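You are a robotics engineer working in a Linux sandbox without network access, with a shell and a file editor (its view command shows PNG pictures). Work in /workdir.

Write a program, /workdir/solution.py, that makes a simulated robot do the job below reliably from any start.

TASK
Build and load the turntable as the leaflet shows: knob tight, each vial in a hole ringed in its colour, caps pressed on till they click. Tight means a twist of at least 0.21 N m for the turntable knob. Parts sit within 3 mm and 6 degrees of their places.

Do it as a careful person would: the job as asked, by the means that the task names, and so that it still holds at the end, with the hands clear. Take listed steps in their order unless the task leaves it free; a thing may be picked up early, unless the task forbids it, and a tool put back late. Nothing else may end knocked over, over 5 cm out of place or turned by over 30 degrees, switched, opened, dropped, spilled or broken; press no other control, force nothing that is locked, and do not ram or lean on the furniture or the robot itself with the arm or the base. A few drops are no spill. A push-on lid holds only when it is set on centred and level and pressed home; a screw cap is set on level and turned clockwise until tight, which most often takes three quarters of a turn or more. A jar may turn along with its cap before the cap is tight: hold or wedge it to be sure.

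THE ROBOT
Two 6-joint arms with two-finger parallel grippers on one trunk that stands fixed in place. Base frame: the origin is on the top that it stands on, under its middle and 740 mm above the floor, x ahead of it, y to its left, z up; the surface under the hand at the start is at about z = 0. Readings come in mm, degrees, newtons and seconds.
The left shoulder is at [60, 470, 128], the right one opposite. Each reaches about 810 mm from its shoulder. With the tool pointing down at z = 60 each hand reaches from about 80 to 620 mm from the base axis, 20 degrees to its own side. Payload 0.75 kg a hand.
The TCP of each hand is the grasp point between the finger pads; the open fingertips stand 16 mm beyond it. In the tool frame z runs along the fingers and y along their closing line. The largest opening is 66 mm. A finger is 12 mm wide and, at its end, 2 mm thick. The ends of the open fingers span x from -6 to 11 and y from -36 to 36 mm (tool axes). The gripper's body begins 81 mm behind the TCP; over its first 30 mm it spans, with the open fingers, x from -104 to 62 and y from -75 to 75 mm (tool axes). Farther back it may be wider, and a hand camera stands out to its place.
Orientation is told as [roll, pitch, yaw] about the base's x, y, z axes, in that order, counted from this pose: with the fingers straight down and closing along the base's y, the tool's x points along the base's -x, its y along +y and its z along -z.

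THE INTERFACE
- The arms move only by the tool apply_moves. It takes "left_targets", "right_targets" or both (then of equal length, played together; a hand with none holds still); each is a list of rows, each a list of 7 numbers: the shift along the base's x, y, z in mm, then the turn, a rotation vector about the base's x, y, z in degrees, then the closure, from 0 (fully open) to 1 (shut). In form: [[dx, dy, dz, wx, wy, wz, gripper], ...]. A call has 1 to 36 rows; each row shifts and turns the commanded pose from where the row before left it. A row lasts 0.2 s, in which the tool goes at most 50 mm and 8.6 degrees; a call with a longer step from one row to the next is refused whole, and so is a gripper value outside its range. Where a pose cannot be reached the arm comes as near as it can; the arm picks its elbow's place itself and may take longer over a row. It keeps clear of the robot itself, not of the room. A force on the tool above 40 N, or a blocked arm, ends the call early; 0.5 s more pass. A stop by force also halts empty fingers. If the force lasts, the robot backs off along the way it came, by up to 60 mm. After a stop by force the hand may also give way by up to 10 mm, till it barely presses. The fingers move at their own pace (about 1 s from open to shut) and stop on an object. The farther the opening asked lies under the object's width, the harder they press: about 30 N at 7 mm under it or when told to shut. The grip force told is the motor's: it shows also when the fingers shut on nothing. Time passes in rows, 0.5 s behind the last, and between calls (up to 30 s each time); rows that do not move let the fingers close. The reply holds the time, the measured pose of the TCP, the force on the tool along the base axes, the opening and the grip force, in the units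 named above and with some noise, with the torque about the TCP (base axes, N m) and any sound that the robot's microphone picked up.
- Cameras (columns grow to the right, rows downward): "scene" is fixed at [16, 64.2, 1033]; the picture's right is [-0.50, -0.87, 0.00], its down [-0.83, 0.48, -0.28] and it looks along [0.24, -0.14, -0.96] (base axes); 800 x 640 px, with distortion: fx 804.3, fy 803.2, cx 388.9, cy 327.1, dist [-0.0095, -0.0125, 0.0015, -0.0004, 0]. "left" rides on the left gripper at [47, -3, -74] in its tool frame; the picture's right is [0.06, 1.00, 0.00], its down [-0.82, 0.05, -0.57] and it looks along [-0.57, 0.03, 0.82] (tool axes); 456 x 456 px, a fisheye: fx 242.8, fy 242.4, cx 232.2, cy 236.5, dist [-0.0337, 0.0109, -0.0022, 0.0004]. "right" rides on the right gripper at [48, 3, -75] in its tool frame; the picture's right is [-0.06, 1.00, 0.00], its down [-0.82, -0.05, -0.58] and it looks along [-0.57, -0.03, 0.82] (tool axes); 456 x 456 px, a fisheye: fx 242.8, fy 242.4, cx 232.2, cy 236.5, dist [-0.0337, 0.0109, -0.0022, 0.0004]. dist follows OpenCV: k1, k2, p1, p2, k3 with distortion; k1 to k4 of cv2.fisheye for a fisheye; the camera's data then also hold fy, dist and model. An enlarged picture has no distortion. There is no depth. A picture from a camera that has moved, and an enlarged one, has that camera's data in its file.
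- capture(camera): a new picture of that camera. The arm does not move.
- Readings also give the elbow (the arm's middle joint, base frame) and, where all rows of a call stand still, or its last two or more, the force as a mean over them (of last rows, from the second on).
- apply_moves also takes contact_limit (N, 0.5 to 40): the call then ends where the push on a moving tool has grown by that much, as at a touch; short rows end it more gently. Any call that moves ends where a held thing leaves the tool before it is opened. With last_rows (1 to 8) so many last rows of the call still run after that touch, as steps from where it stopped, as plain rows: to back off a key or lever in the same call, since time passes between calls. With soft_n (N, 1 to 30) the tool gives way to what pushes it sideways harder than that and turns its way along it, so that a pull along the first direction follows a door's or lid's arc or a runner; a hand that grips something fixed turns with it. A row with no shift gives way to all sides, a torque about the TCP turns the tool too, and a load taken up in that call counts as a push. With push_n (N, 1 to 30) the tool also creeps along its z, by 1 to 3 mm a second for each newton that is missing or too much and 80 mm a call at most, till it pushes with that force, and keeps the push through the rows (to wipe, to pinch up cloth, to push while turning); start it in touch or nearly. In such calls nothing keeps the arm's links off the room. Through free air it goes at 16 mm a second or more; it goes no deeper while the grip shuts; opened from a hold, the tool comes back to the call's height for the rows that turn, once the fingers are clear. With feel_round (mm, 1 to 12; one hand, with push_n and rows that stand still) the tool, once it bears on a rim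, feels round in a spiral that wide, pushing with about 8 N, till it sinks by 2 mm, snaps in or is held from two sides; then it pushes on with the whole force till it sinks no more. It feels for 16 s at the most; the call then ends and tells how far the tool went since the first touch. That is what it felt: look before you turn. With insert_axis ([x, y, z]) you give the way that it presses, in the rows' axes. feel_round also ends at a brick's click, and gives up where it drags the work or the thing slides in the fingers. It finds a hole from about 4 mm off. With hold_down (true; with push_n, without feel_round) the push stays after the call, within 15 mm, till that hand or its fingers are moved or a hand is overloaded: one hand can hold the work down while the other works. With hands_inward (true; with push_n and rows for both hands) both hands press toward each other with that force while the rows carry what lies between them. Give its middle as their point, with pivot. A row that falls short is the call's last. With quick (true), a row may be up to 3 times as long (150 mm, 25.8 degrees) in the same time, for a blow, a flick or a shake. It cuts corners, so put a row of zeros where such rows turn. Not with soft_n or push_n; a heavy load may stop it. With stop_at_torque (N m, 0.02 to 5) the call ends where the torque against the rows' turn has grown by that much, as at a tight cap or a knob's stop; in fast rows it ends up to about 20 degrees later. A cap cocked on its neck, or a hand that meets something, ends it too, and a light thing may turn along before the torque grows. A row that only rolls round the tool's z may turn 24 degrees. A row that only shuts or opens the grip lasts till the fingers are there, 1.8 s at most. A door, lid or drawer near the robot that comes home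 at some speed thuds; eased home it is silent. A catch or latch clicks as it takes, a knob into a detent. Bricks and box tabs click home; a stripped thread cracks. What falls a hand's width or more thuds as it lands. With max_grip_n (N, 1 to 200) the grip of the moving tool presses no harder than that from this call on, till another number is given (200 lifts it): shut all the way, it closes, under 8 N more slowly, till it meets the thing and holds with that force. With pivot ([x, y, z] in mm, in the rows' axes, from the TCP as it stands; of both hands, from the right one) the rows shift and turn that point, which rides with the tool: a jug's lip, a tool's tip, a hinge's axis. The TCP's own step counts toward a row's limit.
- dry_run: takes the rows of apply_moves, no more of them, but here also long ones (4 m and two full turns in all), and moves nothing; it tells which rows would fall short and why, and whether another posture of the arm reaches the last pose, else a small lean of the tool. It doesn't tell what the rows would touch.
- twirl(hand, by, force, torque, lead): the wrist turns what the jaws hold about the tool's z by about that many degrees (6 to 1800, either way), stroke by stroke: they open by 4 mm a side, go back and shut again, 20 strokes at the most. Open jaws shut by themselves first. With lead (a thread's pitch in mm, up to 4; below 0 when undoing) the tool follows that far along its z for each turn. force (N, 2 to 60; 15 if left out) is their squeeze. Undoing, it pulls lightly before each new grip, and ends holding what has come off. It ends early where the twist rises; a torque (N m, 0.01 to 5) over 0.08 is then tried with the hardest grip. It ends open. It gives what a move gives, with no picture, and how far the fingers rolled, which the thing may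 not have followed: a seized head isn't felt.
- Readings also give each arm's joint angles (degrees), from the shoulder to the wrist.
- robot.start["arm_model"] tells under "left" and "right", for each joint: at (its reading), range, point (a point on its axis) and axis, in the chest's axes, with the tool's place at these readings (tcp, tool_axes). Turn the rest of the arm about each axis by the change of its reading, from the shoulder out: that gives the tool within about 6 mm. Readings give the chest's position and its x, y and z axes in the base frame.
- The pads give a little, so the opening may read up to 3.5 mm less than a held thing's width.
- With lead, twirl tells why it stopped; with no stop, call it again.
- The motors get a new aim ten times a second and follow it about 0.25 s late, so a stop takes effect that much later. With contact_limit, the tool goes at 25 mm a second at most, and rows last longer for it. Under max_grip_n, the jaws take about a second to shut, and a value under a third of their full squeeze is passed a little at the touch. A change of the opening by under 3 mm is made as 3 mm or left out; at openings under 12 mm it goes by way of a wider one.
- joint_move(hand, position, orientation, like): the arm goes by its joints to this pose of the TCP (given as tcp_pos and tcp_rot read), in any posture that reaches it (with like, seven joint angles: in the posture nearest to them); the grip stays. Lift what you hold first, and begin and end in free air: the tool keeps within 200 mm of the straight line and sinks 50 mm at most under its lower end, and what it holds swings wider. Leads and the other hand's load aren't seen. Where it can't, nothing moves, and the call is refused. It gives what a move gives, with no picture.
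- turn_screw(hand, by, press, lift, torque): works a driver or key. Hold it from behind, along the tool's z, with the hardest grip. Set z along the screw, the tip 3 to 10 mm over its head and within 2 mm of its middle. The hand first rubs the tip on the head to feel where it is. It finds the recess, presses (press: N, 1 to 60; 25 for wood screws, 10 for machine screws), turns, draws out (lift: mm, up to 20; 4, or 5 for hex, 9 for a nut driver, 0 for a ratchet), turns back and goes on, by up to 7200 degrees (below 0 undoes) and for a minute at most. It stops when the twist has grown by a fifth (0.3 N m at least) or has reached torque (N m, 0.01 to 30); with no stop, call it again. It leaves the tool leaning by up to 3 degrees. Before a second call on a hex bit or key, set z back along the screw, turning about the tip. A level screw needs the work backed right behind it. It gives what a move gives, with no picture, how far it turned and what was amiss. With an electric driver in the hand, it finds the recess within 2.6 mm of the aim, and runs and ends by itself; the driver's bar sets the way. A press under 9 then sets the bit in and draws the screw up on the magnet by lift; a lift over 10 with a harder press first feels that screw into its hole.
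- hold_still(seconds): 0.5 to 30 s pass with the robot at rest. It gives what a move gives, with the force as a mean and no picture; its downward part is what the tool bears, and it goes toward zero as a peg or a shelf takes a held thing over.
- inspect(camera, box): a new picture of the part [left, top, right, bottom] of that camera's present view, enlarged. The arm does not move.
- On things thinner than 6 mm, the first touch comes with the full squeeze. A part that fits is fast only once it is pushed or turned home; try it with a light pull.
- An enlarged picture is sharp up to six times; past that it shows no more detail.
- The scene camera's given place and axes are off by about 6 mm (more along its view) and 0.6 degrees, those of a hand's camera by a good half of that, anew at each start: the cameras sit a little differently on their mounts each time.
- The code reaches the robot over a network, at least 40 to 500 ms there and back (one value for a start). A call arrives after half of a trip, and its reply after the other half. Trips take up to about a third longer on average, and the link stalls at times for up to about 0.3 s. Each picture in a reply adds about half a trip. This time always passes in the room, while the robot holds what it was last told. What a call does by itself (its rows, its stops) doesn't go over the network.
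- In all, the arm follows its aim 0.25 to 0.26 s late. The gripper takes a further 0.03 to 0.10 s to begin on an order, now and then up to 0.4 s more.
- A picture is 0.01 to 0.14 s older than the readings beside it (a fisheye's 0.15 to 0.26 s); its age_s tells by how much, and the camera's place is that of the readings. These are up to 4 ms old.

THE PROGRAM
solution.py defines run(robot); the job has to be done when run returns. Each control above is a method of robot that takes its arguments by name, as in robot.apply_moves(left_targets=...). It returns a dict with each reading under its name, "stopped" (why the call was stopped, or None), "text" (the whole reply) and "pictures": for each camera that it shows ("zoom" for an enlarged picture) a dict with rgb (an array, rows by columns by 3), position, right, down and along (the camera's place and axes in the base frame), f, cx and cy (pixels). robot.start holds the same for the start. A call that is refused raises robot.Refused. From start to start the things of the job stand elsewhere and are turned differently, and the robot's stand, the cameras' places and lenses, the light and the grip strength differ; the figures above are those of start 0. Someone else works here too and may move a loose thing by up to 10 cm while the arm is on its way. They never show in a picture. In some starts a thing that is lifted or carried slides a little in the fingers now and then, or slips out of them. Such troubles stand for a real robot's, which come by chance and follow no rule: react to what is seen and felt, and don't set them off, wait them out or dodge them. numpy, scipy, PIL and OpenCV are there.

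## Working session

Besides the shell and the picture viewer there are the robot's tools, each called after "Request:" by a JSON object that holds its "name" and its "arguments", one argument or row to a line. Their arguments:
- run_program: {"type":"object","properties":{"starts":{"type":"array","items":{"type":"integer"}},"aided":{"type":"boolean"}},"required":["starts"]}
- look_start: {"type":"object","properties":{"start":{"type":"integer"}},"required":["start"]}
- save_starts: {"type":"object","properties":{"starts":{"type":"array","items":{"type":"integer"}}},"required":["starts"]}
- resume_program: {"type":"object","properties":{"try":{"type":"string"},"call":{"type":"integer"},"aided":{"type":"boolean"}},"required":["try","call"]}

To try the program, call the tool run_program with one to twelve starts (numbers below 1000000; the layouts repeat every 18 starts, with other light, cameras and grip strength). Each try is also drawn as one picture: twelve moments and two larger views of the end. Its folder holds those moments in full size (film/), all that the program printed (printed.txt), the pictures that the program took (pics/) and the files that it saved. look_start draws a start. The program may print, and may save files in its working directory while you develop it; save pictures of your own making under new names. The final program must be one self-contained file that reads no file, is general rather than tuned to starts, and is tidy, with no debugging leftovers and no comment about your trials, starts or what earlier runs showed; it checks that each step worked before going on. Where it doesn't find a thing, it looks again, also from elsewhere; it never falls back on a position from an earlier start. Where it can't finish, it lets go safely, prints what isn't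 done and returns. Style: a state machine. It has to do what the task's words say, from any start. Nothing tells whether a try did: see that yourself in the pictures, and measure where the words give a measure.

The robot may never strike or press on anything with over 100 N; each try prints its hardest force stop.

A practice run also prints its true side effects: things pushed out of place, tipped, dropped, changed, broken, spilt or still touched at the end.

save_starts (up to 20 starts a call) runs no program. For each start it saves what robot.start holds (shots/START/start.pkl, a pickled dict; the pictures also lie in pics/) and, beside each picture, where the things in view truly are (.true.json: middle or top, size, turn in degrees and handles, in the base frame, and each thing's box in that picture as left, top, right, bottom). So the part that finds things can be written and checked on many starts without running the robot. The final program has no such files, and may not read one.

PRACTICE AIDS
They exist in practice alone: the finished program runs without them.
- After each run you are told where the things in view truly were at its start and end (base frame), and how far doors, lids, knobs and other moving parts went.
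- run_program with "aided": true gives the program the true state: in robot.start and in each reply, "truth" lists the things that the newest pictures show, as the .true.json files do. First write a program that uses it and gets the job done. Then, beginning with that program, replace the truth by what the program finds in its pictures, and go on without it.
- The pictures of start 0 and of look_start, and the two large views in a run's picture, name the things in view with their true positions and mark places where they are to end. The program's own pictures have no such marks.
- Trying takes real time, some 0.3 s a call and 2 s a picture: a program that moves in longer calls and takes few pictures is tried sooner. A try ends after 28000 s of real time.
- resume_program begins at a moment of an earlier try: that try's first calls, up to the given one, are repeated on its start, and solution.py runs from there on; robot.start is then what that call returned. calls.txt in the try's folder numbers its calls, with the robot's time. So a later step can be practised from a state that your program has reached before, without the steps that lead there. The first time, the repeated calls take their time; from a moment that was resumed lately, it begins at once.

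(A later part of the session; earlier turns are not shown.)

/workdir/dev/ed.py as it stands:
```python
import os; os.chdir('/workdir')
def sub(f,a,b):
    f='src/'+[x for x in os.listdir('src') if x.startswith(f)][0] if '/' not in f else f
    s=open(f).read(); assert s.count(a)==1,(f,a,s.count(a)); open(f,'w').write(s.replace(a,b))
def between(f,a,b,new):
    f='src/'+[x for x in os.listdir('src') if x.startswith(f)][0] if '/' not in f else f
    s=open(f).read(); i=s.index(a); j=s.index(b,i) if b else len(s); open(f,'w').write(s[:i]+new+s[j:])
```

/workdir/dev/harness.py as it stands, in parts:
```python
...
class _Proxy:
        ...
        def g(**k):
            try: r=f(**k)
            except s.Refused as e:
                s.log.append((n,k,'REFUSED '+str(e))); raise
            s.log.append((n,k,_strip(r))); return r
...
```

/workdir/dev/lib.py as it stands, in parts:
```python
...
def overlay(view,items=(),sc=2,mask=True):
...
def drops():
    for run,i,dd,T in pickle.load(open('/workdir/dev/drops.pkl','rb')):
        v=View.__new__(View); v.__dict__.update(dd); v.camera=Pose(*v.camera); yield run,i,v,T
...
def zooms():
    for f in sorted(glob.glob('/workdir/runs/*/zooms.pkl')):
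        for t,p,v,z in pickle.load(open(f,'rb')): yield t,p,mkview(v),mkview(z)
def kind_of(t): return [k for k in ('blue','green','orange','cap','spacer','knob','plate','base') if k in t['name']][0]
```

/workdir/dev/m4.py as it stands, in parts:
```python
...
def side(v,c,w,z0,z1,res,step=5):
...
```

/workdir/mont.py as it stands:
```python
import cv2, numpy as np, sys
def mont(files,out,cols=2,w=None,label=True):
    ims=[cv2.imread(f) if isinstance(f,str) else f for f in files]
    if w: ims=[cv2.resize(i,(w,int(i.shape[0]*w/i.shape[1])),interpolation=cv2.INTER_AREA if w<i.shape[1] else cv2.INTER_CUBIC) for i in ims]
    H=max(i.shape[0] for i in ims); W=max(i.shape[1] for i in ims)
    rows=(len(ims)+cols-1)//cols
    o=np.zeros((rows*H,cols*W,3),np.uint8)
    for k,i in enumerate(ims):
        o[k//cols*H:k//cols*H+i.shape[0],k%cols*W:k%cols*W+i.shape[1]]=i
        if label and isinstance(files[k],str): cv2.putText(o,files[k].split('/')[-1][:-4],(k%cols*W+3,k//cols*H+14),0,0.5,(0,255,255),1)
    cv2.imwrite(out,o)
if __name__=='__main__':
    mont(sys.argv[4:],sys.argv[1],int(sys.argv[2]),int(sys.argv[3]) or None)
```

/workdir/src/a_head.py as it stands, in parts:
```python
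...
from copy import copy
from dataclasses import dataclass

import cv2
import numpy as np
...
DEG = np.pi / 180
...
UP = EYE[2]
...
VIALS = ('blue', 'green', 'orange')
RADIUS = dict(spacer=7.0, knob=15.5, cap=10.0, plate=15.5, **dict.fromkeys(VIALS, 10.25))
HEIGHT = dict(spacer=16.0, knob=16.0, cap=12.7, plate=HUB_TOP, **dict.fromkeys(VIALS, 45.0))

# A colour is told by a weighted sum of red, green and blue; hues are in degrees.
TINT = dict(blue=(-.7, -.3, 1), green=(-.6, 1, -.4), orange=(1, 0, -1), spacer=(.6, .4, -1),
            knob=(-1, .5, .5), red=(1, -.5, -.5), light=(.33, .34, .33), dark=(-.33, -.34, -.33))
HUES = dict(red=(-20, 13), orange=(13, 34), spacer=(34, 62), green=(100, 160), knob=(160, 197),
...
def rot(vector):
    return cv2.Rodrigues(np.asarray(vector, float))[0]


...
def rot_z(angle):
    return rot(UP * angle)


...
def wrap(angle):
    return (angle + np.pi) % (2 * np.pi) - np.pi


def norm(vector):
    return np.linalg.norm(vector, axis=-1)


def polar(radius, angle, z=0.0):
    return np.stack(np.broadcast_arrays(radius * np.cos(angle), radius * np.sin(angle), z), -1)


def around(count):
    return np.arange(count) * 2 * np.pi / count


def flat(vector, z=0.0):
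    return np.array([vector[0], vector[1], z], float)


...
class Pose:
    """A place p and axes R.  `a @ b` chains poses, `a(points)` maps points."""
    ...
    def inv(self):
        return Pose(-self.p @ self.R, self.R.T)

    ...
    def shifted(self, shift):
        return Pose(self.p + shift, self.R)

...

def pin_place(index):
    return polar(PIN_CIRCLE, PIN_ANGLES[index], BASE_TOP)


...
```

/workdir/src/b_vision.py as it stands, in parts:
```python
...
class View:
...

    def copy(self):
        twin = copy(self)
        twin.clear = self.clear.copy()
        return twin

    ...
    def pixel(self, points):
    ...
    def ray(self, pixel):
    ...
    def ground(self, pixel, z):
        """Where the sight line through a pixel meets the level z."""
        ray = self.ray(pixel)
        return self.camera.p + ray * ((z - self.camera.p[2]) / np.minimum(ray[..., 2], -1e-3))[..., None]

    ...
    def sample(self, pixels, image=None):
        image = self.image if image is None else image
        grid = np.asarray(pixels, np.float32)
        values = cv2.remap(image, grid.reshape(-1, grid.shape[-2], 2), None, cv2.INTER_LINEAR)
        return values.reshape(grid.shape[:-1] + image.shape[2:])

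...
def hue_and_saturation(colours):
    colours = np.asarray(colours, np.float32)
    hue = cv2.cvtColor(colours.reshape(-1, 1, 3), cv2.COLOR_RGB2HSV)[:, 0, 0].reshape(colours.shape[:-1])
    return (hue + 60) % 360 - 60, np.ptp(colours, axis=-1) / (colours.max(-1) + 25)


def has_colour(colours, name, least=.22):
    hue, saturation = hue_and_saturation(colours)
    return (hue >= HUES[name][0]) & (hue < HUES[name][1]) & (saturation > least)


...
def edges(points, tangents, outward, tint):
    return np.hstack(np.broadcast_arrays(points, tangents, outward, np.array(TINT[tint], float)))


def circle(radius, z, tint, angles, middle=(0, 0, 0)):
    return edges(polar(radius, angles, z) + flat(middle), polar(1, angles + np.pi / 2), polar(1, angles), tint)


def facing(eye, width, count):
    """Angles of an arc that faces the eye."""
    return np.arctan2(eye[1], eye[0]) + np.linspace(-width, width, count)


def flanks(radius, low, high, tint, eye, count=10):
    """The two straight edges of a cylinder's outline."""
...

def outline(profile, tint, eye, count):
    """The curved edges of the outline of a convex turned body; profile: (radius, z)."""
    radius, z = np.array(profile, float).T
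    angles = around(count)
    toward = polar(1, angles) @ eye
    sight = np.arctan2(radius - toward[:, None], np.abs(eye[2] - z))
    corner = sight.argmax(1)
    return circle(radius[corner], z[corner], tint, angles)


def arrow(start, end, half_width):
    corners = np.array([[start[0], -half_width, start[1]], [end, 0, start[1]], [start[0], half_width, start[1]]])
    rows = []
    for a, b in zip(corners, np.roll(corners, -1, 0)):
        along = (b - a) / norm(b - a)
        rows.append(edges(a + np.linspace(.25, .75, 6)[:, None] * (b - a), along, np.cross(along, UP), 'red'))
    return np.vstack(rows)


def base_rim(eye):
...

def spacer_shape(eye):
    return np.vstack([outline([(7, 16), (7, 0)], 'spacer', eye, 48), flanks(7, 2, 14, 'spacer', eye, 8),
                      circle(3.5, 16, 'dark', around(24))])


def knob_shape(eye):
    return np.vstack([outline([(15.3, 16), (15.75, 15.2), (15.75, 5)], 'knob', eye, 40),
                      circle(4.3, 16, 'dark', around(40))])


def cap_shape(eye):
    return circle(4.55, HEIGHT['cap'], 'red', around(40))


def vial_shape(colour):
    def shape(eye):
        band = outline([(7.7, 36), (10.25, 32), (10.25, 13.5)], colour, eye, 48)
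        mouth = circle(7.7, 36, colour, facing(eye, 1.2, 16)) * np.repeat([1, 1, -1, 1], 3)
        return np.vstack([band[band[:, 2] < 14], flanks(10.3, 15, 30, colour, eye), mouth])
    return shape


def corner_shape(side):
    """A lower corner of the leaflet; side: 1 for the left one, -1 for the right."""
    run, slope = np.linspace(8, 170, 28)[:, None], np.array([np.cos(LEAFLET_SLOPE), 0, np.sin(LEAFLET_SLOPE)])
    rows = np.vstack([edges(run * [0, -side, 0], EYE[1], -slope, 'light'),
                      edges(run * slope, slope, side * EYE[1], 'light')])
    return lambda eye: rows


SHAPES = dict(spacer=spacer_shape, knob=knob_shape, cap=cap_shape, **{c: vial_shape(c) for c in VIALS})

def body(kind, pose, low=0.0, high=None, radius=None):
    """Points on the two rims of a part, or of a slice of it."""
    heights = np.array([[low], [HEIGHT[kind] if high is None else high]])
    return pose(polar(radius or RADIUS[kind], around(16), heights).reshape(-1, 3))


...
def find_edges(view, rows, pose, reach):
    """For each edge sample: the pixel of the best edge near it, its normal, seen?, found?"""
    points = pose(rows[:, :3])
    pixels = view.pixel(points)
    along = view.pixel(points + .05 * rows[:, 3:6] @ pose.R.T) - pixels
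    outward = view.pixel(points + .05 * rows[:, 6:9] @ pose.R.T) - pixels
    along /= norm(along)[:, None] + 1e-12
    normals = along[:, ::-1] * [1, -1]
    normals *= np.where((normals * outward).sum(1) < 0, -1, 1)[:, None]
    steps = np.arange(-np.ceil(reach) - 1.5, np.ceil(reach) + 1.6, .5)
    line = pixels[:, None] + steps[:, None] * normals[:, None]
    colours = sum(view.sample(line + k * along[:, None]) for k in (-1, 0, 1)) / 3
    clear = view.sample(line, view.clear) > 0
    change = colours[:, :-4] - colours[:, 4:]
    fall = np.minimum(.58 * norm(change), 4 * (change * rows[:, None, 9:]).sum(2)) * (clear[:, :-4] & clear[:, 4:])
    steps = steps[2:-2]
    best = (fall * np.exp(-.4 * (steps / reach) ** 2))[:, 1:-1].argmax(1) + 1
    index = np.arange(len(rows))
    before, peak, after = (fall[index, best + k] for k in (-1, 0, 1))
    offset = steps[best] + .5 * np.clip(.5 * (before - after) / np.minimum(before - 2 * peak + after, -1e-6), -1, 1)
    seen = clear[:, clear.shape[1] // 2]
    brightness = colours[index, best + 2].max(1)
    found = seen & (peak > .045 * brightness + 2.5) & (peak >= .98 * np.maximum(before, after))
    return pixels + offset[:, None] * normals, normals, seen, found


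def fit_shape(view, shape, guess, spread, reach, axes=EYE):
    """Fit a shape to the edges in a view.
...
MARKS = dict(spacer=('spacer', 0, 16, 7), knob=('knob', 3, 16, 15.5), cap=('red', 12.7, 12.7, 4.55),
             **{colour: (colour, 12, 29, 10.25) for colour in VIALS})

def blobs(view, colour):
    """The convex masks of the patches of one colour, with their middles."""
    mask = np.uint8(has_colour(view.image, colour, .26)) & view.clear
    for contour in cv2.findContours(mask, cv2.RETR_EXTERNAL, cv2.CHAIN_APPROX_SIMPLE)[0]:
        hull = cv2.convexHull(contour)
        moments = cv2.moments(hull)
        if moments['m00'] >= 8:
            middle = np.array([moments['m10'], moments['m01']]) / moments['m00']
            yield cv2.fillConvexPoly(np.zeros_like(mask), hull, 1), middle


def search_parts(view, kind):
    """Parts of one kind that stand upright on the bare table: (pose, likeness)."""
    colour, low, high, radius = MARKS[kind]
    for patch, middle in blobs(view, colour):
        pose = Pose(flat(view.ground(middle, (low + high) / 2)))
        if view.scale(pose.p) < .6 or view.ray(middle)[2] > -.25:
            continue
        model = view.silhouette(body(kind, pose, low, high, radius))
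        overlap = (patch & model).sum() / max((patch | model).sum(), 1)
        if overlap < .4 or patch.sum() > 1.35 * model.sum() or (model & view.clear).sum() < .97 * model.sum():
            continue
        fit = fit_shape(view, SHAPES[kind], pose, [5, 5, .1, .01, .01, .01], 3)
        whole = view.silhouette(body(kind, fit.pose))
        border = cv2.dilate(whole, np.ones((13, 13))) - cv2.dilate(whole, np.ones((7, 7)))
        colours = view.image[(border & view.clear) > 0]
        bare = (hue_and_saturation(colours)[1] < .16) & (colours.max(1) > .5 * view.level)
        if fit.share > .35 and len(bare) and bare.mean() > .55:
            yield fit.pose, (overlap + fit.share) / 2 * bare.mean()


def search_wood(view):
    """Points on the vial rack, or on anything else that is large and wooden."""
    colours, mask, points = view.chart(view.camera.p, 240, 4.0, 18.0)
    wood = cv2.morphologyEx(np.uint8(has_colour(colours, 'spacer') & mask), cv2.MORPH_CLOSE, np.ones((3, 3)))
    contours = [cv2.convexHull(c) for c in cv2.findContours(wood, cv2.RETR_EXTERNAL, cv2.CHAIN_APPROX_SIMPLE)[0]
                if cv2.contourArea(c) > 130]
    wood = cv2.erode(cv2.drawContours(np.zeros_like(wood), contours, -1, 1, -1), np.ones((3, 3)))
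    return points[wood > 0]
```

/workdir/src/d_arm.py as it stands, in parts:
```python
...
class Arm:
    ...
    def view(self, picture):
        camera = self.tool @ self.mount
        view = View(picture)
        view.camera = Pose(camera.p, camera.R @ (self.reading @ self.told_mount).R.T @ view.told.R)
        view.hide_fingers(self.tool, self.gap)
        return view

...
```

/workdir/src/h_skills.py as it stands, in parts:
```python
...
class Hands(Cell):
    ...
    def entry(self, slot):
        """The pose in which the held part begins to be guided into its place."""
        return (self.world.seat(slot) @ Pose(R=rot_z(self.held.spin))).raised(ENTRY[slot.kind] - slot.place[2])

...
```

View /workdir/v/a.png

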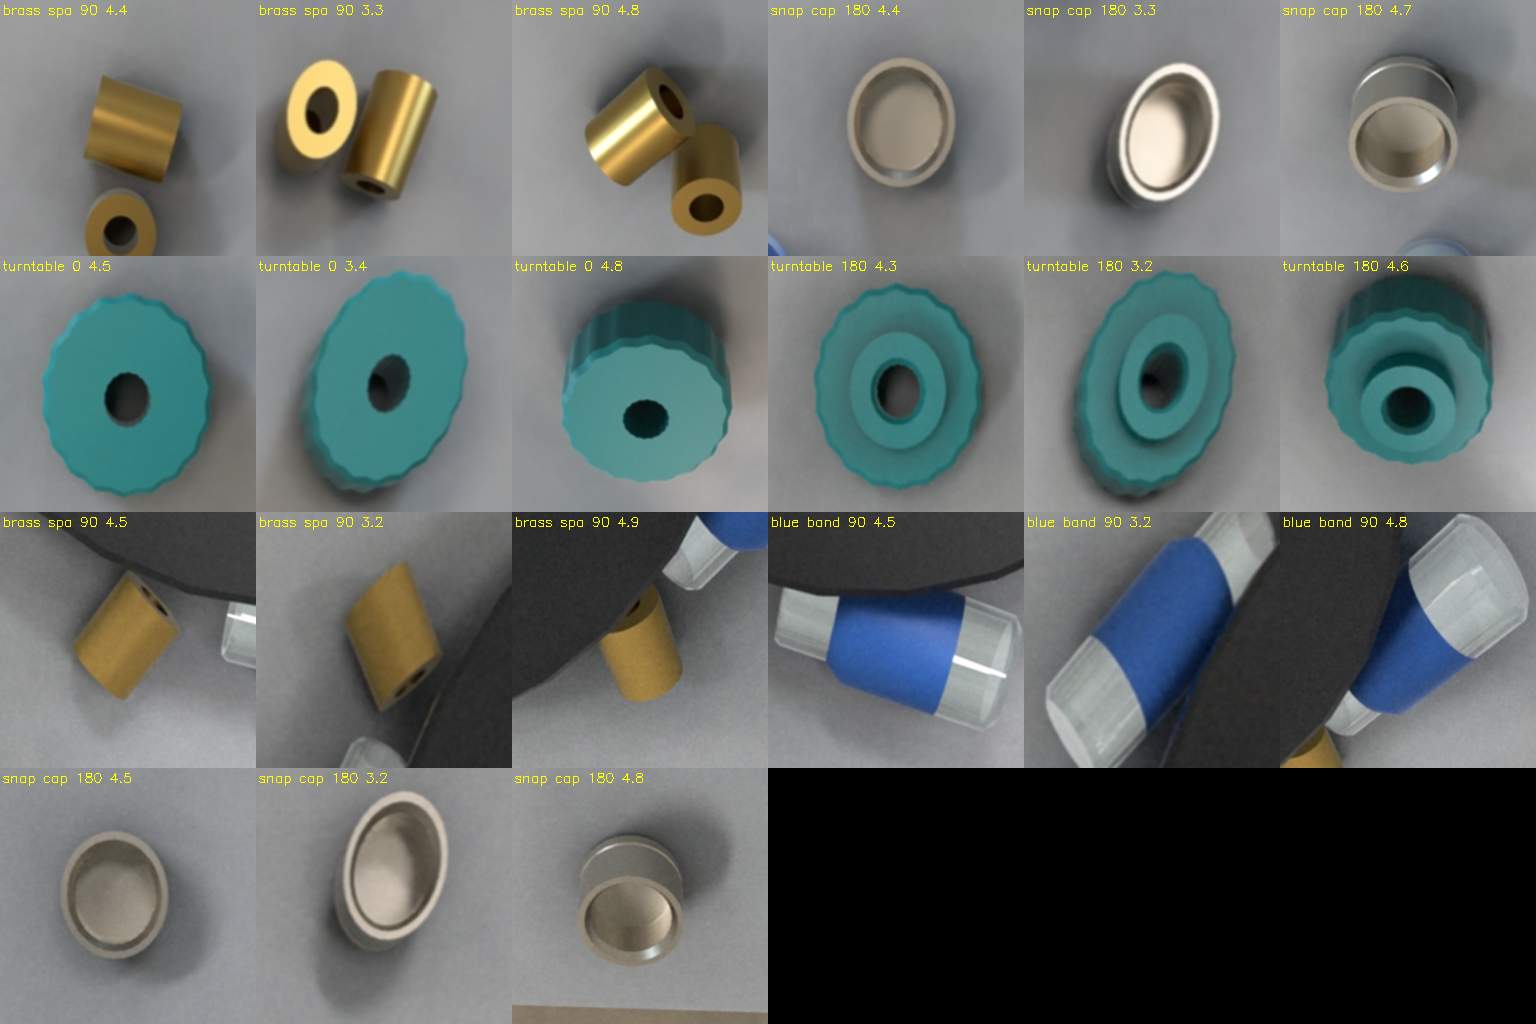

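```bash
cd /workdir/dev; cat > /tmp/e.py <<'E'
import sys; sys.path.insert(0,'/workdir/dev')
from ed import *
sub('a_',"light=(.33, .34, .33), dark=(-.33, -.34, -.33))","light=(.33, .34, .33), dark=(-.33, -.34, -.33),\n            plain=(0, 0, 0))")
sub('a_',"# A colour is told","UPRIGHT, LYING, INVERTED = range(3)     # how a part rests, in quarter turns\n\n# A colour is told")
sub('a_','''def pin_place(''','''def middle_height(kind, posture):
    return RADIUS[kind] if posture == LYING else HEIGHT[kind] / 2


def resting(kind, posture):
    """A part's pose over the spot under its middle; on its side, its top points along x."""
    axes = rot([0, posture * np.pi / 2, 0])
    return Pose(UP * middle_height(kind, posture) - axes[:, 2] * HEIGHT[kind] / 2, axes)


def pin_place(''')
between('b_',"def outline(","def arrow(",'''def outline(profile, tint, eye, count):
    """The curved edges of the outline of a convex turned body; profile: (radius, z), from the top down."""
    corners = np.array([(0, profile[0][1]), *profile, (0, profile[-1][1])], float)
    normals = np.diff(corners, axis=0)[:, ::-1] * [-1, 1]
    normals /= norm(normals)[:, None]
    sight = np.c_[polar(1, around(count)) @ eye, np.full(count, eye[2])]
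    shown = ((sight[:, None] - corners[1:]) * normals).sum(2) > 0
    index, face = np.nonzero(shown[:, :-1] != shown[:, 1:])
    angles, (radius, z), (out, up) = around(count)[index], corners[face + 1].T, (normals[face] + normals[face + 1]).T
    return edges(polar(radius, angles, z), polar(1, angles + np.pi / 2), polar(out, angles, up), tint)


def end_circle(radius, z, tint, eye, count):
    """A circle on the top of a part, or under its foot (z = 0), if the eye sees that end."""
    shown = (eye[2] - z if z else -eye[2]) > .15 * norm(eye)
    return circle(radius, z, tint, around(count))[:count * shown]


''')
between('b_',"def spacer_shape(","def corner_shape(",'''def spacer_shape(eye):
    return np.vstack([outline([(7, 16), (7, 0)], 'spacer', eye, 48), flanks(7, 2, 14, 'spacer', eye, 8),
                      end_circle(3.5, 16, 'dark', eye, 24), end_circle(3.5, 0, 'dark', eye, 24)])


def knob_shape(eye):
    return np.vstack([outline([(15.3, 16), (15.75, 15.2), (15.75, 5)], 'knob', eye, 40),
                      end_circle(4.3, 16, 'dark', eye, 40), end_circle(9, 0, 'plain', eye, 40)])


def cap_shape(eye):
    return circle(4.55, HEIGHT['cap'], 'red', around(40))


def vial_shape(colour):
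    def shape(eye):
        low, high = around(48)[polar(1, around(48)) @ eye > 10.25], facing(eye, 1.2, 16)
        return np.vstack([edges(polar(10.25, low, 13.5), polar(1, low + np.pi / 2), -UP, colour),
                          edges(polar(7.7, high, 36), polar(1, high + np.pi / 2), polar(-.6, high, 1), colour),
                          flanks(10.3, 15, 30, colour, eye)])
    return shape


''')
sub('b_','''def body(kind''','''def whole_shape(kind, eye):
    """All the edges of a small part, also the faint ones, from any side."""
    if kind == 'cap':
        return np.vstack([outline([(9.2, 12.7), (10, 12), (10, 0)], 'plain', eye, 48), flanks(10, 2, 10, 'plain', eye, 6),
                          end_circle(4.55, HEIGHT['cap'], 'red', eye, 32), end_circle(8.5, 0, 'plain', eye, 32)])
    rows = [SHAPES[kind](eye)]
    if kind == 'knob':
        rows += [flanks(15.75, 6, 14, 'knob', eye, 6)]
    elif kind in VIALS:
        rows += [flanks(10, 3, 11, 'plain', eye, 6), flanks(7.3, 38, 44, 'plain', eye, 6)]
    return np.vstack(rows)


def resting_shape(kind, posture):
    pose = resting(kind, posture)

    def shape(eye):
        points, tangents, outward, tints = np.hsplit(whole_shape(kind, pose.inv(eye)), 4)
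        return np.hstack([pose(points), tangents @ pose.R.T, outward @ pose.R.T, tints])
    return shape


def body(kind''')
sub('b_',"    fall = np.minimum(.58 * norm(change), 4 * (change * rows[:, None, 9:]).sum(2)) * (clear[:, :-4] & clear[:, 4:])",
"""    tinted = np.where(rows[:, 9:].any(1)[:, None], 4 * (change * rows[:, None, 9:]).sum(2), np.inf)
    fall = np.minimum(.58 * norm(change), tinted) * (clear[:, :-4] & clear[:, 4:])""")
between('b_',"def blobs(","def search_parts(",'''def blobs(mask):
    """The convex masks of the patches in a mask, with their middles."""
    for contour in cv2.findContours(mask, cv2.RETR_EXTERNAL, cv2.CHAIN_APPROX_SIMPLE)[0]:
        hull = cv2.convexHull(contour)
        moments = cv2.moments(hull)
        if moments['m00'] >= 8:
            middle = np.array([moments['m10'], moments['m01']]) / moments['m00']
            yield cv2.fillConvexPoly(np.zeros_like(mask), hull, 1), middle


def colour_mask(view, colour):
    return np.uint8(has_colour(view.image, colour, .26)) & view.clear


def grey_mask(view):
    """The sharp edges of things that are neither coloured nor dark."""
    smooth = cv2.GaussianBlur(view.image, (0, 0), .8)
    slope = norm(norm(np.stack(np.gradient(np.log(smooth + 20), axis=(0, 1)), -1)))
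    other = (hue_and_saturation(smooth)[1] > .3) | (smooth.max(2) < .4 * view.level) | (view.clear == 0)
    sharp = np.uint8(slope > max(.055, 4 * np.median(slope))) & ~cv2.dilate(np.uint8(other), np.ones((7, 7)))
    return cv2.morphologyEx(sharp, cv2.MORPH_CLOSE, np.ones((5, 5)))


''')
sub('b_',"in blobs(view, colour):","in blobs(colour_mask(view, colour)):")
sub('b_','''def search_wood(''','''def search_hints(view, kind):
    """The pixels of patches that may be a part of one kind, however it lies."""
    colour, low, high, radius = MARKS[kind]
    sizes = [(colour_mask(view, colour), radius * max(2 * radius, high - low) * 2)]
    for mask, area in sizes + [(grey_mask(view), 330)] * (kind == 'cap'):
        for patch, middle in blobs(mask):
            scale = view.scale(view.ground(middle, 10))
            if scale > .7 and view.ray(middle)[2] < -.45 and .3 < patch.sum() / scale ** 2 / area < 2.6:
                yield middle


def fit_resting(view, kind, posture, spot, reach):
    return fit_shape(view, resting_shape(kind, posture), spot, [5, 5, .8, .01, .01, 15 * (posture == LYING) + .01], reach)


def recognise(view, kind, point, level):
    """How the part that shows at a point rests on a level: (fit of the spot under it, posture)."""
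    ways = [(UPRIGHT, 0)] + [(INVERTED, 0)] * (kind != 'spacer')
    ways += [(LYING, yaw) for yaw in around(16)[:8 if kind == 'spacer' else 16]]
    fits = []
    for posture, yaw in ways:
        spot = flat(view.ground(view.pixel(point), level + middle_height(kind, posture)), level)
        fits.append((fit_resting(view, kind, posture, Pose(spot, rot_z(yaw)), 4), posture))
    return max(fits, key=lambda entry: entry[0].share * min(1, entry[0].count / 40))


def search_wood(''')
E
python3 /tmp/e.py; cat > t26.py <<'E'
from lib import *
np.set_printoptions(precision=1)
ims=[]
for t,p,v,z in zooms():
    k=kind_of(t); t0=time.time()
    H=list(search_hints(v,k)); G=[v.ground(h,p[2]) for h in H]
    d=[norm(g-p) for g in G]
    if not d or min(d)>12: print(k,t['tilt'],'NO HINT',len(H)); pt=p
    else: pt=G[np.argmin(d)]
    fits=[]
    for posture,yaw in [(0,0),(2,0)]+[(1,y) for y in around(16)]:
        f=fit_resting(z,k,posture,Pose(flat(z.ground(z.pixel(pt),middle_height(k,posture))),rot_z(yaw)),4); fits.append((f,posture))
    f,po=max(fits,key=lambda e:e[0].share)
    rest=max([g.share for g,q in fits if (q!=po and not(k=='spacer' and q+po==2)) or (po==1 and abs(wrap((g.pose.yaw-f.pose.yaw)*(2 if k=='spacer' else 1)))>.5)])
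    print(k,t['tilt'],'hints',len(H),'off %.1f'%norm(pt-p),'->',po*90,'%.2f'%f.share,f.count,'next %.2f'%rest,f.pose.p-flat(p),'yaw %.0f'%(f.pose.yaw/DEG),'%.1fs'%(time.time()-t0),'' if po*90==t['tilt'] or (k=='spacer' and po==2) else 'WRONG')
    if f.share<.75 or f.share-rest<.1: ims.append(overlay(z,[(resting_shape(k,po),f.pose)],1))
if ims: mont(ims[:12],'../v/a.png',4,380)
E
python3 t26.py
```

```text
spacer 90 hints 2 off 0.9 -> 90 0.84 62 next 0.48 [ 1.0  0.0  0.1] yaw 29 0.4s 
spacer 90 hints 1 off 6.8 -> 90 0.26 88 next 0.25 [ 3.5 -2.1  0.4] yaw -144 0.3s 
spacer 90 hints 1 off 8.8 -> 90 0.27 88 next 0.22 [ 1.6 -7.7 -0.0] yaw 130 0.3s 
cap 180 hints 10 off 4.2 -> 180 0.38 80 next 0.33 [-0.0  1.2  0.3] yaw 0 0.3s 
cap 180 hints 9 off 3.2 -> 90 0.40 60 next 0.36 [-0.2  3.1 -0.1] yaw -39 0.4s WRONG
cap 180 hints 4 off 3.4 -> 90 0.45 92 next 0.43 [-0.7  3.3  0.1] yaw -74 0.4s WRONG
blue 0 hints 2 off 1.4 -> 0 0.81 81 next 0.32 [ 0.1  0.4  0.2] yaw 0 0.4s 
blue 0 hints 2 off 4.3 -> 0 0.65 82 next 0.21 [-0.4  2.0 -0.2] yaw -0 0.3s 
blue 0 hints 2 off 4.1 -> 0 0.84 82 next 0.34 [ 0.2  1.4  0.4] yaw -0 0.4s 
knob 0 hints 1 off 2.0 -> 0 0.79 80 next 0.29 [ 0.2 -2.3  0.6] yaw -0 0.3s 
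knob 0 hints 1 off 0.7 -> 0 0.71 92 next 0.27 [ 1.3 -1.2  0.1] yaw 0 0.3s 
knob 0 hints 1 off 2.2 -> 0 0.71 92 next 0.30 [ 0.1 -1.6  1.1] yaw -0 0.4s 
orange 90 hints 2 off 3.8 -> 90 0.81 84 next 0.57 [ 1.9 -0.2  1.3] yaw -23 0.3s 
orange 90 hints 1 off 3.0 -> 90 0.83 83 next 0.54 [ 0.9  0.1  1.4] yaw -23 0.3s 
orange 90 hints 1 off 7.8 -> 90 0.76 83 next 0.24 [ 1.3 -0.2  1.0] yaw -23 0.3s 
orange 90 hints 1 off 1.7 -> 90 0.76 83 next 0.36 [ 1.4  0.2  1.4] yaw -131 0.4s 
orange 90 hints 1 off 2.1 -> 90 0.71 83 next 0.19 [ 1.0 -0.1  1.6] yaw -132 0.3s 
orange 90 hints 2 off 2.9 -> 90 0.90 83 next 0.27 [ 0.8 -0.3  2.2] yaw -131 0.4s 
cap 0 hints 7 off 2.4 -> 0 0.65 92 next 0.41 [ 2.0 -0.3  0.3] yaw -0 0.3s 
cap 0 hints 11 off 2.6 -> 0 0.55 92 next 0.24 [ 1.1 -0.4 -0.1] yaw -0 0.3s 
cap 0 hints 10 off 1.6 -> 0 0.57 92 next 0.29 [ 2.8 -0.4 -0.6] yaw 0 0.3s 
spacer 0 hints 1 off 2.5 -> 0 0.90 88 next 0.20 [ 2.0  0.8 -0.4] yaw -0 0.3s 
spacer 0 hints 1 off 1.6 -> 0 0.69 88 next 0.20 [ 1.2  0.3  0.1] yaw -0 0.3s 
spacer 0 hints 1 off 3.1 -> 0 0.95 88 next 0.50 [ 2.3  0.7  0.4] yaw -0 0.3s 
orange 90 hints 1 off 1.9 -> 90 0.87 84 next 0.40 [-0.6 -2.6  0.7] yaw 38 0.3s 
orange 90 hints 2 off 2.5 -> 90 0.64 84 next 0.26 [-1.3 -1.9  0.0] yaw 38 0.3s 
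orange 90 hints 1 off 4.3 -> 90 0.75 83 next 0.25 [-0.7 -2.3  1.0] yaw 40 0.4s 
knob 180 hints 1 off 0.8 -> 180 0.70 80 next 0.56 [ 0.6 -1.1  0.3] yaw 0 0.3s 
knob 180 hints 1 off 1.1 -> 180 0.67 92 next 0.48 [ 1.0  0.2  0.3] yaw -0 0.3s 
knob 180 hints 1 off 1.4 -> 180 0.59 92 next 0.53 [ 0.5 -0.1  0.6] yaw -0 0.4s 
spacer 0 hints 1 off 0.9 -> 0 0.93 72 next 0.18 [ 0.2 -0.9  0.3] yaw 0 0.3s 
spacer 0 hints 2 off 0.5 -> 0 0.82 88 next 0.23 [ 0.4 -0.2  0.1] yaw -0 0.3s 
spacer 0 hints 1 off 4.1 -> 0 0.93 88 next 0.47 [-0.3 -0.7  0.2] yaw 0 0.4s 
spacer 90 hints 2 off 1.1 -> 90 0.91 64 next 0.25 [-0.3 -0.8  0.2] yaw 5 0.4s 
spacer 90 hints 3 off 1.6 -> 90 0.92 88 next 0.22 [-1.3 -1.2  0.4] yaw 5 0.3s 
spacer 90 hints 4 off 2.6 -> 90 0.28 88 next 0.26 [ 4.9 -2.1 -0.1] yaw 97 0.4s 
blue 90 hints 1 off 0.9 -> 90 0.63 84 next 0.25 [-1.2  1.0  0.3] yaw -54 0.4s 
blue 90 hints 2 off 3.0 -> 90 0.64 83 next 0.27 [-1.3  0.2  1.1] yaw -55 0.3s 
blue 90 hints 1 off 3.5 -> 90 0.60 83 next 0.22 [-1.2  1.0  0.6] yaw -55 0.3s 
cap 180 hints 3 off 3.4 -> 180 0.55 92 next 0.30 [-1.1 -2.0  0.7] yaw -0 0.3s 
cap 180 hints 4 off 2.7 -> 90 0.35 60 next 0.35 [-1.0 -0.7  0.1] yaw 133 0.3s WRONG
cap 180 hints 1 off 3.7 -> 90 0.38 92 next 0.36 [-1.7  2.7 -0.6] yaw 162 0.4s WRONG
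cap 0 hints 12 off 1.1 -> 0 0.49 80 next 0.39 [-1.3 -0.3 -0.2] yaw -0 0.3s 
cap 0 hints 10 off 3.2 -> 0 0.68 92 next 0.46 [-1.9 -0.6  0.8] yaw 0 0.3s 
cap 0 hints 12 off 3.7 -> 0 0.63 92 next 0.34 [-1.4 -0.1  0.1] yaw -0 0.3s 
blue 0 hints 2 off 1.5 -> 0 0.62 32 next 0.61 [-1.0 -0.6  0.1] yaw 0 0.3s 
blue 0 hints 2 off 2.5 -> 0 0.70 81 next 0.20 [-1.4 -0.4 -0.1] yaw -0 0.3s 
blue 0 hints 1 off 3.9 -> 0 0.90 83 next 0.29 [-1.9 -0.3  0.4] yaw 0 0.3s 
```

```bash
cd /workdir/dev; cat > t27.py <<'E'
from lib import *
np.set_printoptions(precision=2)
ims=[]
for t,p,v,z in zooms():
    k=kind_of(t)
    if k!='cap': continue
    po=2 if t['tilt']>90 else 0
    best=None
    sh=resting_shape(k,po)
    for dx in np.arange(-3,3.1,1):
        for dy in np.arange(-3,3.1,1):
            f=fit_resting(z,k,po,Pose(flat(p)+[dx,dy,0]),.8)
            if best is None or f.share>best.share: best=f
    print(po,best.share,best.pose.p-flat(p))
    im=overlay(z,[(sh,best.pose)],2,False); c=(z.pixel(best.pose([0,0,7]))*2).astype(int); h=int(z.scale(p)*40)
    ims.append(cv2.resize(cv2.getRectSubPix(im,(2*h,2*h),(float(c[0]),float(c[1]))),(380,380)))
mont(ims,'../v/a.png',4,380)
E
python3 t27.py
```

```text
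2 0.4375 [-0.64  1.04  0.13]
2 0.6630434782608695 [-1.36  2.45  0.35]
2 0.5108695652173914 [-0.62 -0.49 -0.67]
0 0.6739130434782609 [ 1.82 -0.29  0.52]
0 0.5543478260869565 [ 1.10 -0.34 -0.02]
0 0.6086956521739131 [ 2.40 -0.29 -0.11]
2 0.5543478260869565 [-1.15 -1.98  0.82]
2 0.6847826086956522 [-1.88 -1.60  0.84]
2 0.5217391304347826 [-1.65 -0.80  0.56]
0 0.475 [-1.30 -0.29  0.16]
0 0.7065217391304348 [-1.90 -0.66  0.88]
0 0.6847826086956522 [-1.33 -0.10  0.08]
```

View /workdir/v/a.png

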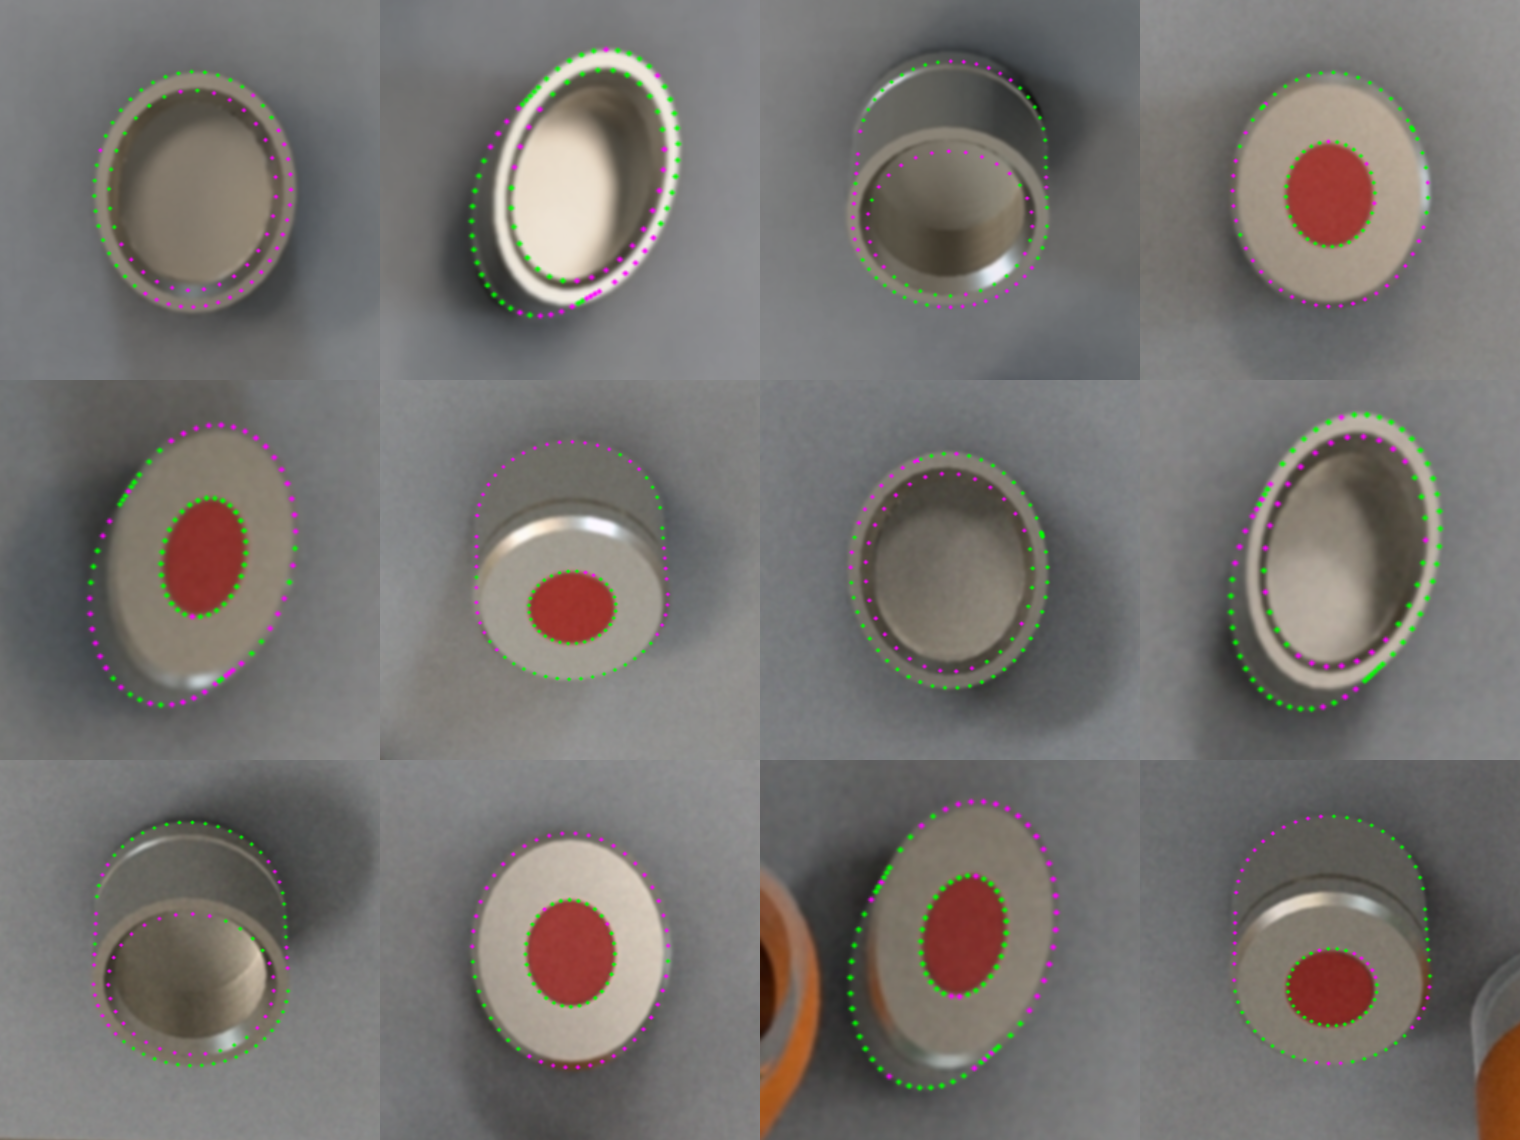

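```bash
cd /workdir/dev; cat > /tmp/e.py <<'E'
import sys; sys.path.insert(0,'/workdir/dev')
from ed import *
between('b_',"        return np.vstack([outline([(9.2, 12.7)","    rows = [SHAPES[kind](eye)]",'''        ends = ((4.55, 12.7, 'red'), (9.3, 12.7, 'plain'), (10.15, 0, 'plain'), (8.9, 0, 'plain'))
        return np.vstack([outline([(9.3, 12.7), (10.15, 12), (10.15, 0)], 'plain', eye, 32),
                          flanks(10.15, 2, 10, 'plain', eye, 6)] + [end_circle(*end, eye, 28) for end in ends])
''')
between('b_',"def grey_mask(","def search_parts(",'''def steepness(image, blur):
    """The relative change of a picture's colour per pixel."""
    return norm(norm(np.stack(np.gradient(np.log(cv2.GaussianBlur(image, (0, 0), blur) + 20), axis=(0, 1)), -1)))


def grey_mask(view):
    """The sharp edges of things that are neither coloured nor dark."""
    slope = steepness(view.image, .8)
    other = (hue_and_saturation(view.image)[1] > .3) | (view.image.max(2) < .4 * view.level) | (view.clear == 0)
    sharp = np.uint8(slope > max(.055, 4 * np.median(slope))) & ~cv2.dilate(np.uint8(other), np.ones((7, 7)))
    return cv2.morphologyEx(sharp, cv2.MORPH_CLOSE, np.ones((5, 5)))


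''')
between('b_',"def fit_resting(","def search_wood(",'''def fit_resting(view, kind, posture, spot):
    """Fit a part that rests some millimetres from a spot."""
    shape, spread = resting_shape(kind, posture), [5, 5, .8, .01, .01, 15 if posture == LYING else .01]
    shifts = np.array(list(itertools.product(range(-9, 10), range(-9, 10), [0])))
    points = spot(shape(spot.inv(view.camera.p))[:, :3])
    shift = shifts[view.sample(view.pixel(points + shifts[:, None]), view.edginess).mean(1).argmax()]
    return max(fit_shape(view, shape, spot, spread, 4), fit_shape(view, shape, spot.shifted(shift), spread, 1.2),
               key=lambda fit: fit.share)


def recognise(view, kind, point, level):
    """How the part that shows at a point rests on a level: (fit of the spot under it, posture)."""
    ways = [(UPRIGHT, 0)] + [(INVERTED, 0)] * (kind != 'spacer')
    ways += [(LYING, yaw) for yaw in around(20)[:10 if kind == 'spacer' else 20]]
    fits = []
    for posture, yaw in ways:
        spot = flat(view.ground(view.pixel(point), level + middle_height(kind, posture)), level)
        fits.append((fit_resting(view, kind, posture, Pose(spot, rot_z(yaw))), posture))
    return max(fits, key=lambda entry: entry[0].share * min(1, entry[0].count / 40))


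''')
sub('b_','''    def copy(self):''','''    @cached_property
    def edginess(self):
        return cv2.GaussianBlur(np.float32(steepness(self.image, 1.2).clip(0, .04)), (0, 0), 1)

    def copy(self):''')
sub('a_',"from dataclasses import dataclass\n","from dataclasses import dataclass\nfrom functools import cached_property\n")
E
python3 /tmp/e.py; sed -i 's/rot_z(yaw)),4)/rot_z(yaw)))/; s/around(16)/around(20)/' t26.py; python3 t26.py | grep "cap\|spacer 90\|knob\|WRONG"
```

```text
spacer 90 hints 2 off 0.9 -> 90 0.87 62 next 0.48 [ 0.9  0.3 -0.0] yaw 29 0.6s 
spacer 90 hints 1 off 6.8 -> 90 0.23 64 next 0.23 [ 4.6 -1.4 -0.0] yaw 107 0.6s 
spacer 90 hints 1 off 8.8 -> 90 0.94 88 next 0.85 [ 0.1  0.5 -0.1] yaw 28 0.6s 
cap 180 hints 11 off 4.2 -> 180 0.99 88 next 0.41 [-0.3  1.1  1.2] yaw 0 0.6s 
cap 180 hints 12 off 3.2 -> 180 0.81 100 next 0.45 [-1.0  2.8  1.0] yaw -0 0.6s 
cap 180 hints 4 off 3.4 -> 180 0.77 100 next 0.48 [-0.8  1.5  1.1] yaw 0 0.7s 
knob 0 hints 1 off 2.0 -> 0 0.79 80 next 0.29 [ 0.2 -2.3  0.6] yaw -0 0.6s 
knob 0 hints 1 off 0.7 -> 0 0.72 92 next 0.29 [ 1.3 -1.2  0.2] yaw 0 0.6s 
knob 0 hints 1 off 2.2 -> 0 0.72 92 next 0.27 [ 0.1 -1.6  1.0] yaw -0 0.7s 
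cap 0 hints 6 off 2.4 -> 0 0.88 100 next 0.40 [ 1.9 -0.3  0.6] yaw 0 0.6s 
cap 0 hints 11 off 2.6 -> 0 0.60 100 next 0.47 [ 1.0 -0.4  0.1] yaw -0 0.6s 
cap 0 hints 10 off 1.6 -> 0 0.67 100 next 0.51 [ 1.9 -0.3  0.5] yaw -0 0.7s 
knob 180 hints 1 off 0.8 -> 180 0.72 80 next 0.56 [ 0.6 -1.1  0.3] yaw 0 0.5s 
knob 180 hints 1 off 1.1 -> 180 0.70 92 next 0.48 [ 1.0  0.2  0.3] yaw 0 0.6s 
knob 180 hints 1 off 1.4 -> 180 0.59 92 next 0.53 [ 0.5 -0.1  0.6] yaw -0 0.6s 
spacer 90 hints 2 off 1.1 -> 90 0.91 64 next 0.33 [-0.3 -0.8  0.2] yaw 5 0.6s 
spacer 90 hints 3 off 1.6 -> 90 0.92 88 next 0.19 [-1.3 -1.2  0.4] yaw 5 0.6s 
spacer 90 hints 4 off 2.6 -> 90 0.51 88 next 0.24 [-0.6 -0.5  0.3] yaw 5 0.6s 
cap 180 hints 3 off 3.4 -> 180 0.45 100 next 0.43 [-0.0 -2.2  0.0] yaw 0 0.6s 
cap 180 hints 4 off 2.7 -> 180 0.88 100 next 0.43 [-1.9 -1.7  0.1] yaw 0 0.6s 
cap 180 hints 1 off 3.7 -> 180 0.67 100 next 0.48 [-1.7 -1.4 -0.3] yaw -0 0.7s 
cap 0 hints 12 off 1.1 -> 0 0.73 88 next 0.44 [-1.4 -0.3  0.8] yaw 0 0.6s 
cap 0 hints 9 off 3.2 -> 0 0.85 100 next 0.51 [-1.9 -0.8  0.6] yaw 0 0.7s 
cap 0 hints 12 off 3.7 -> 0 0.73 100 next 0.50 [-1.6 -0.3  0.6] yaw -0 0.7s 
```

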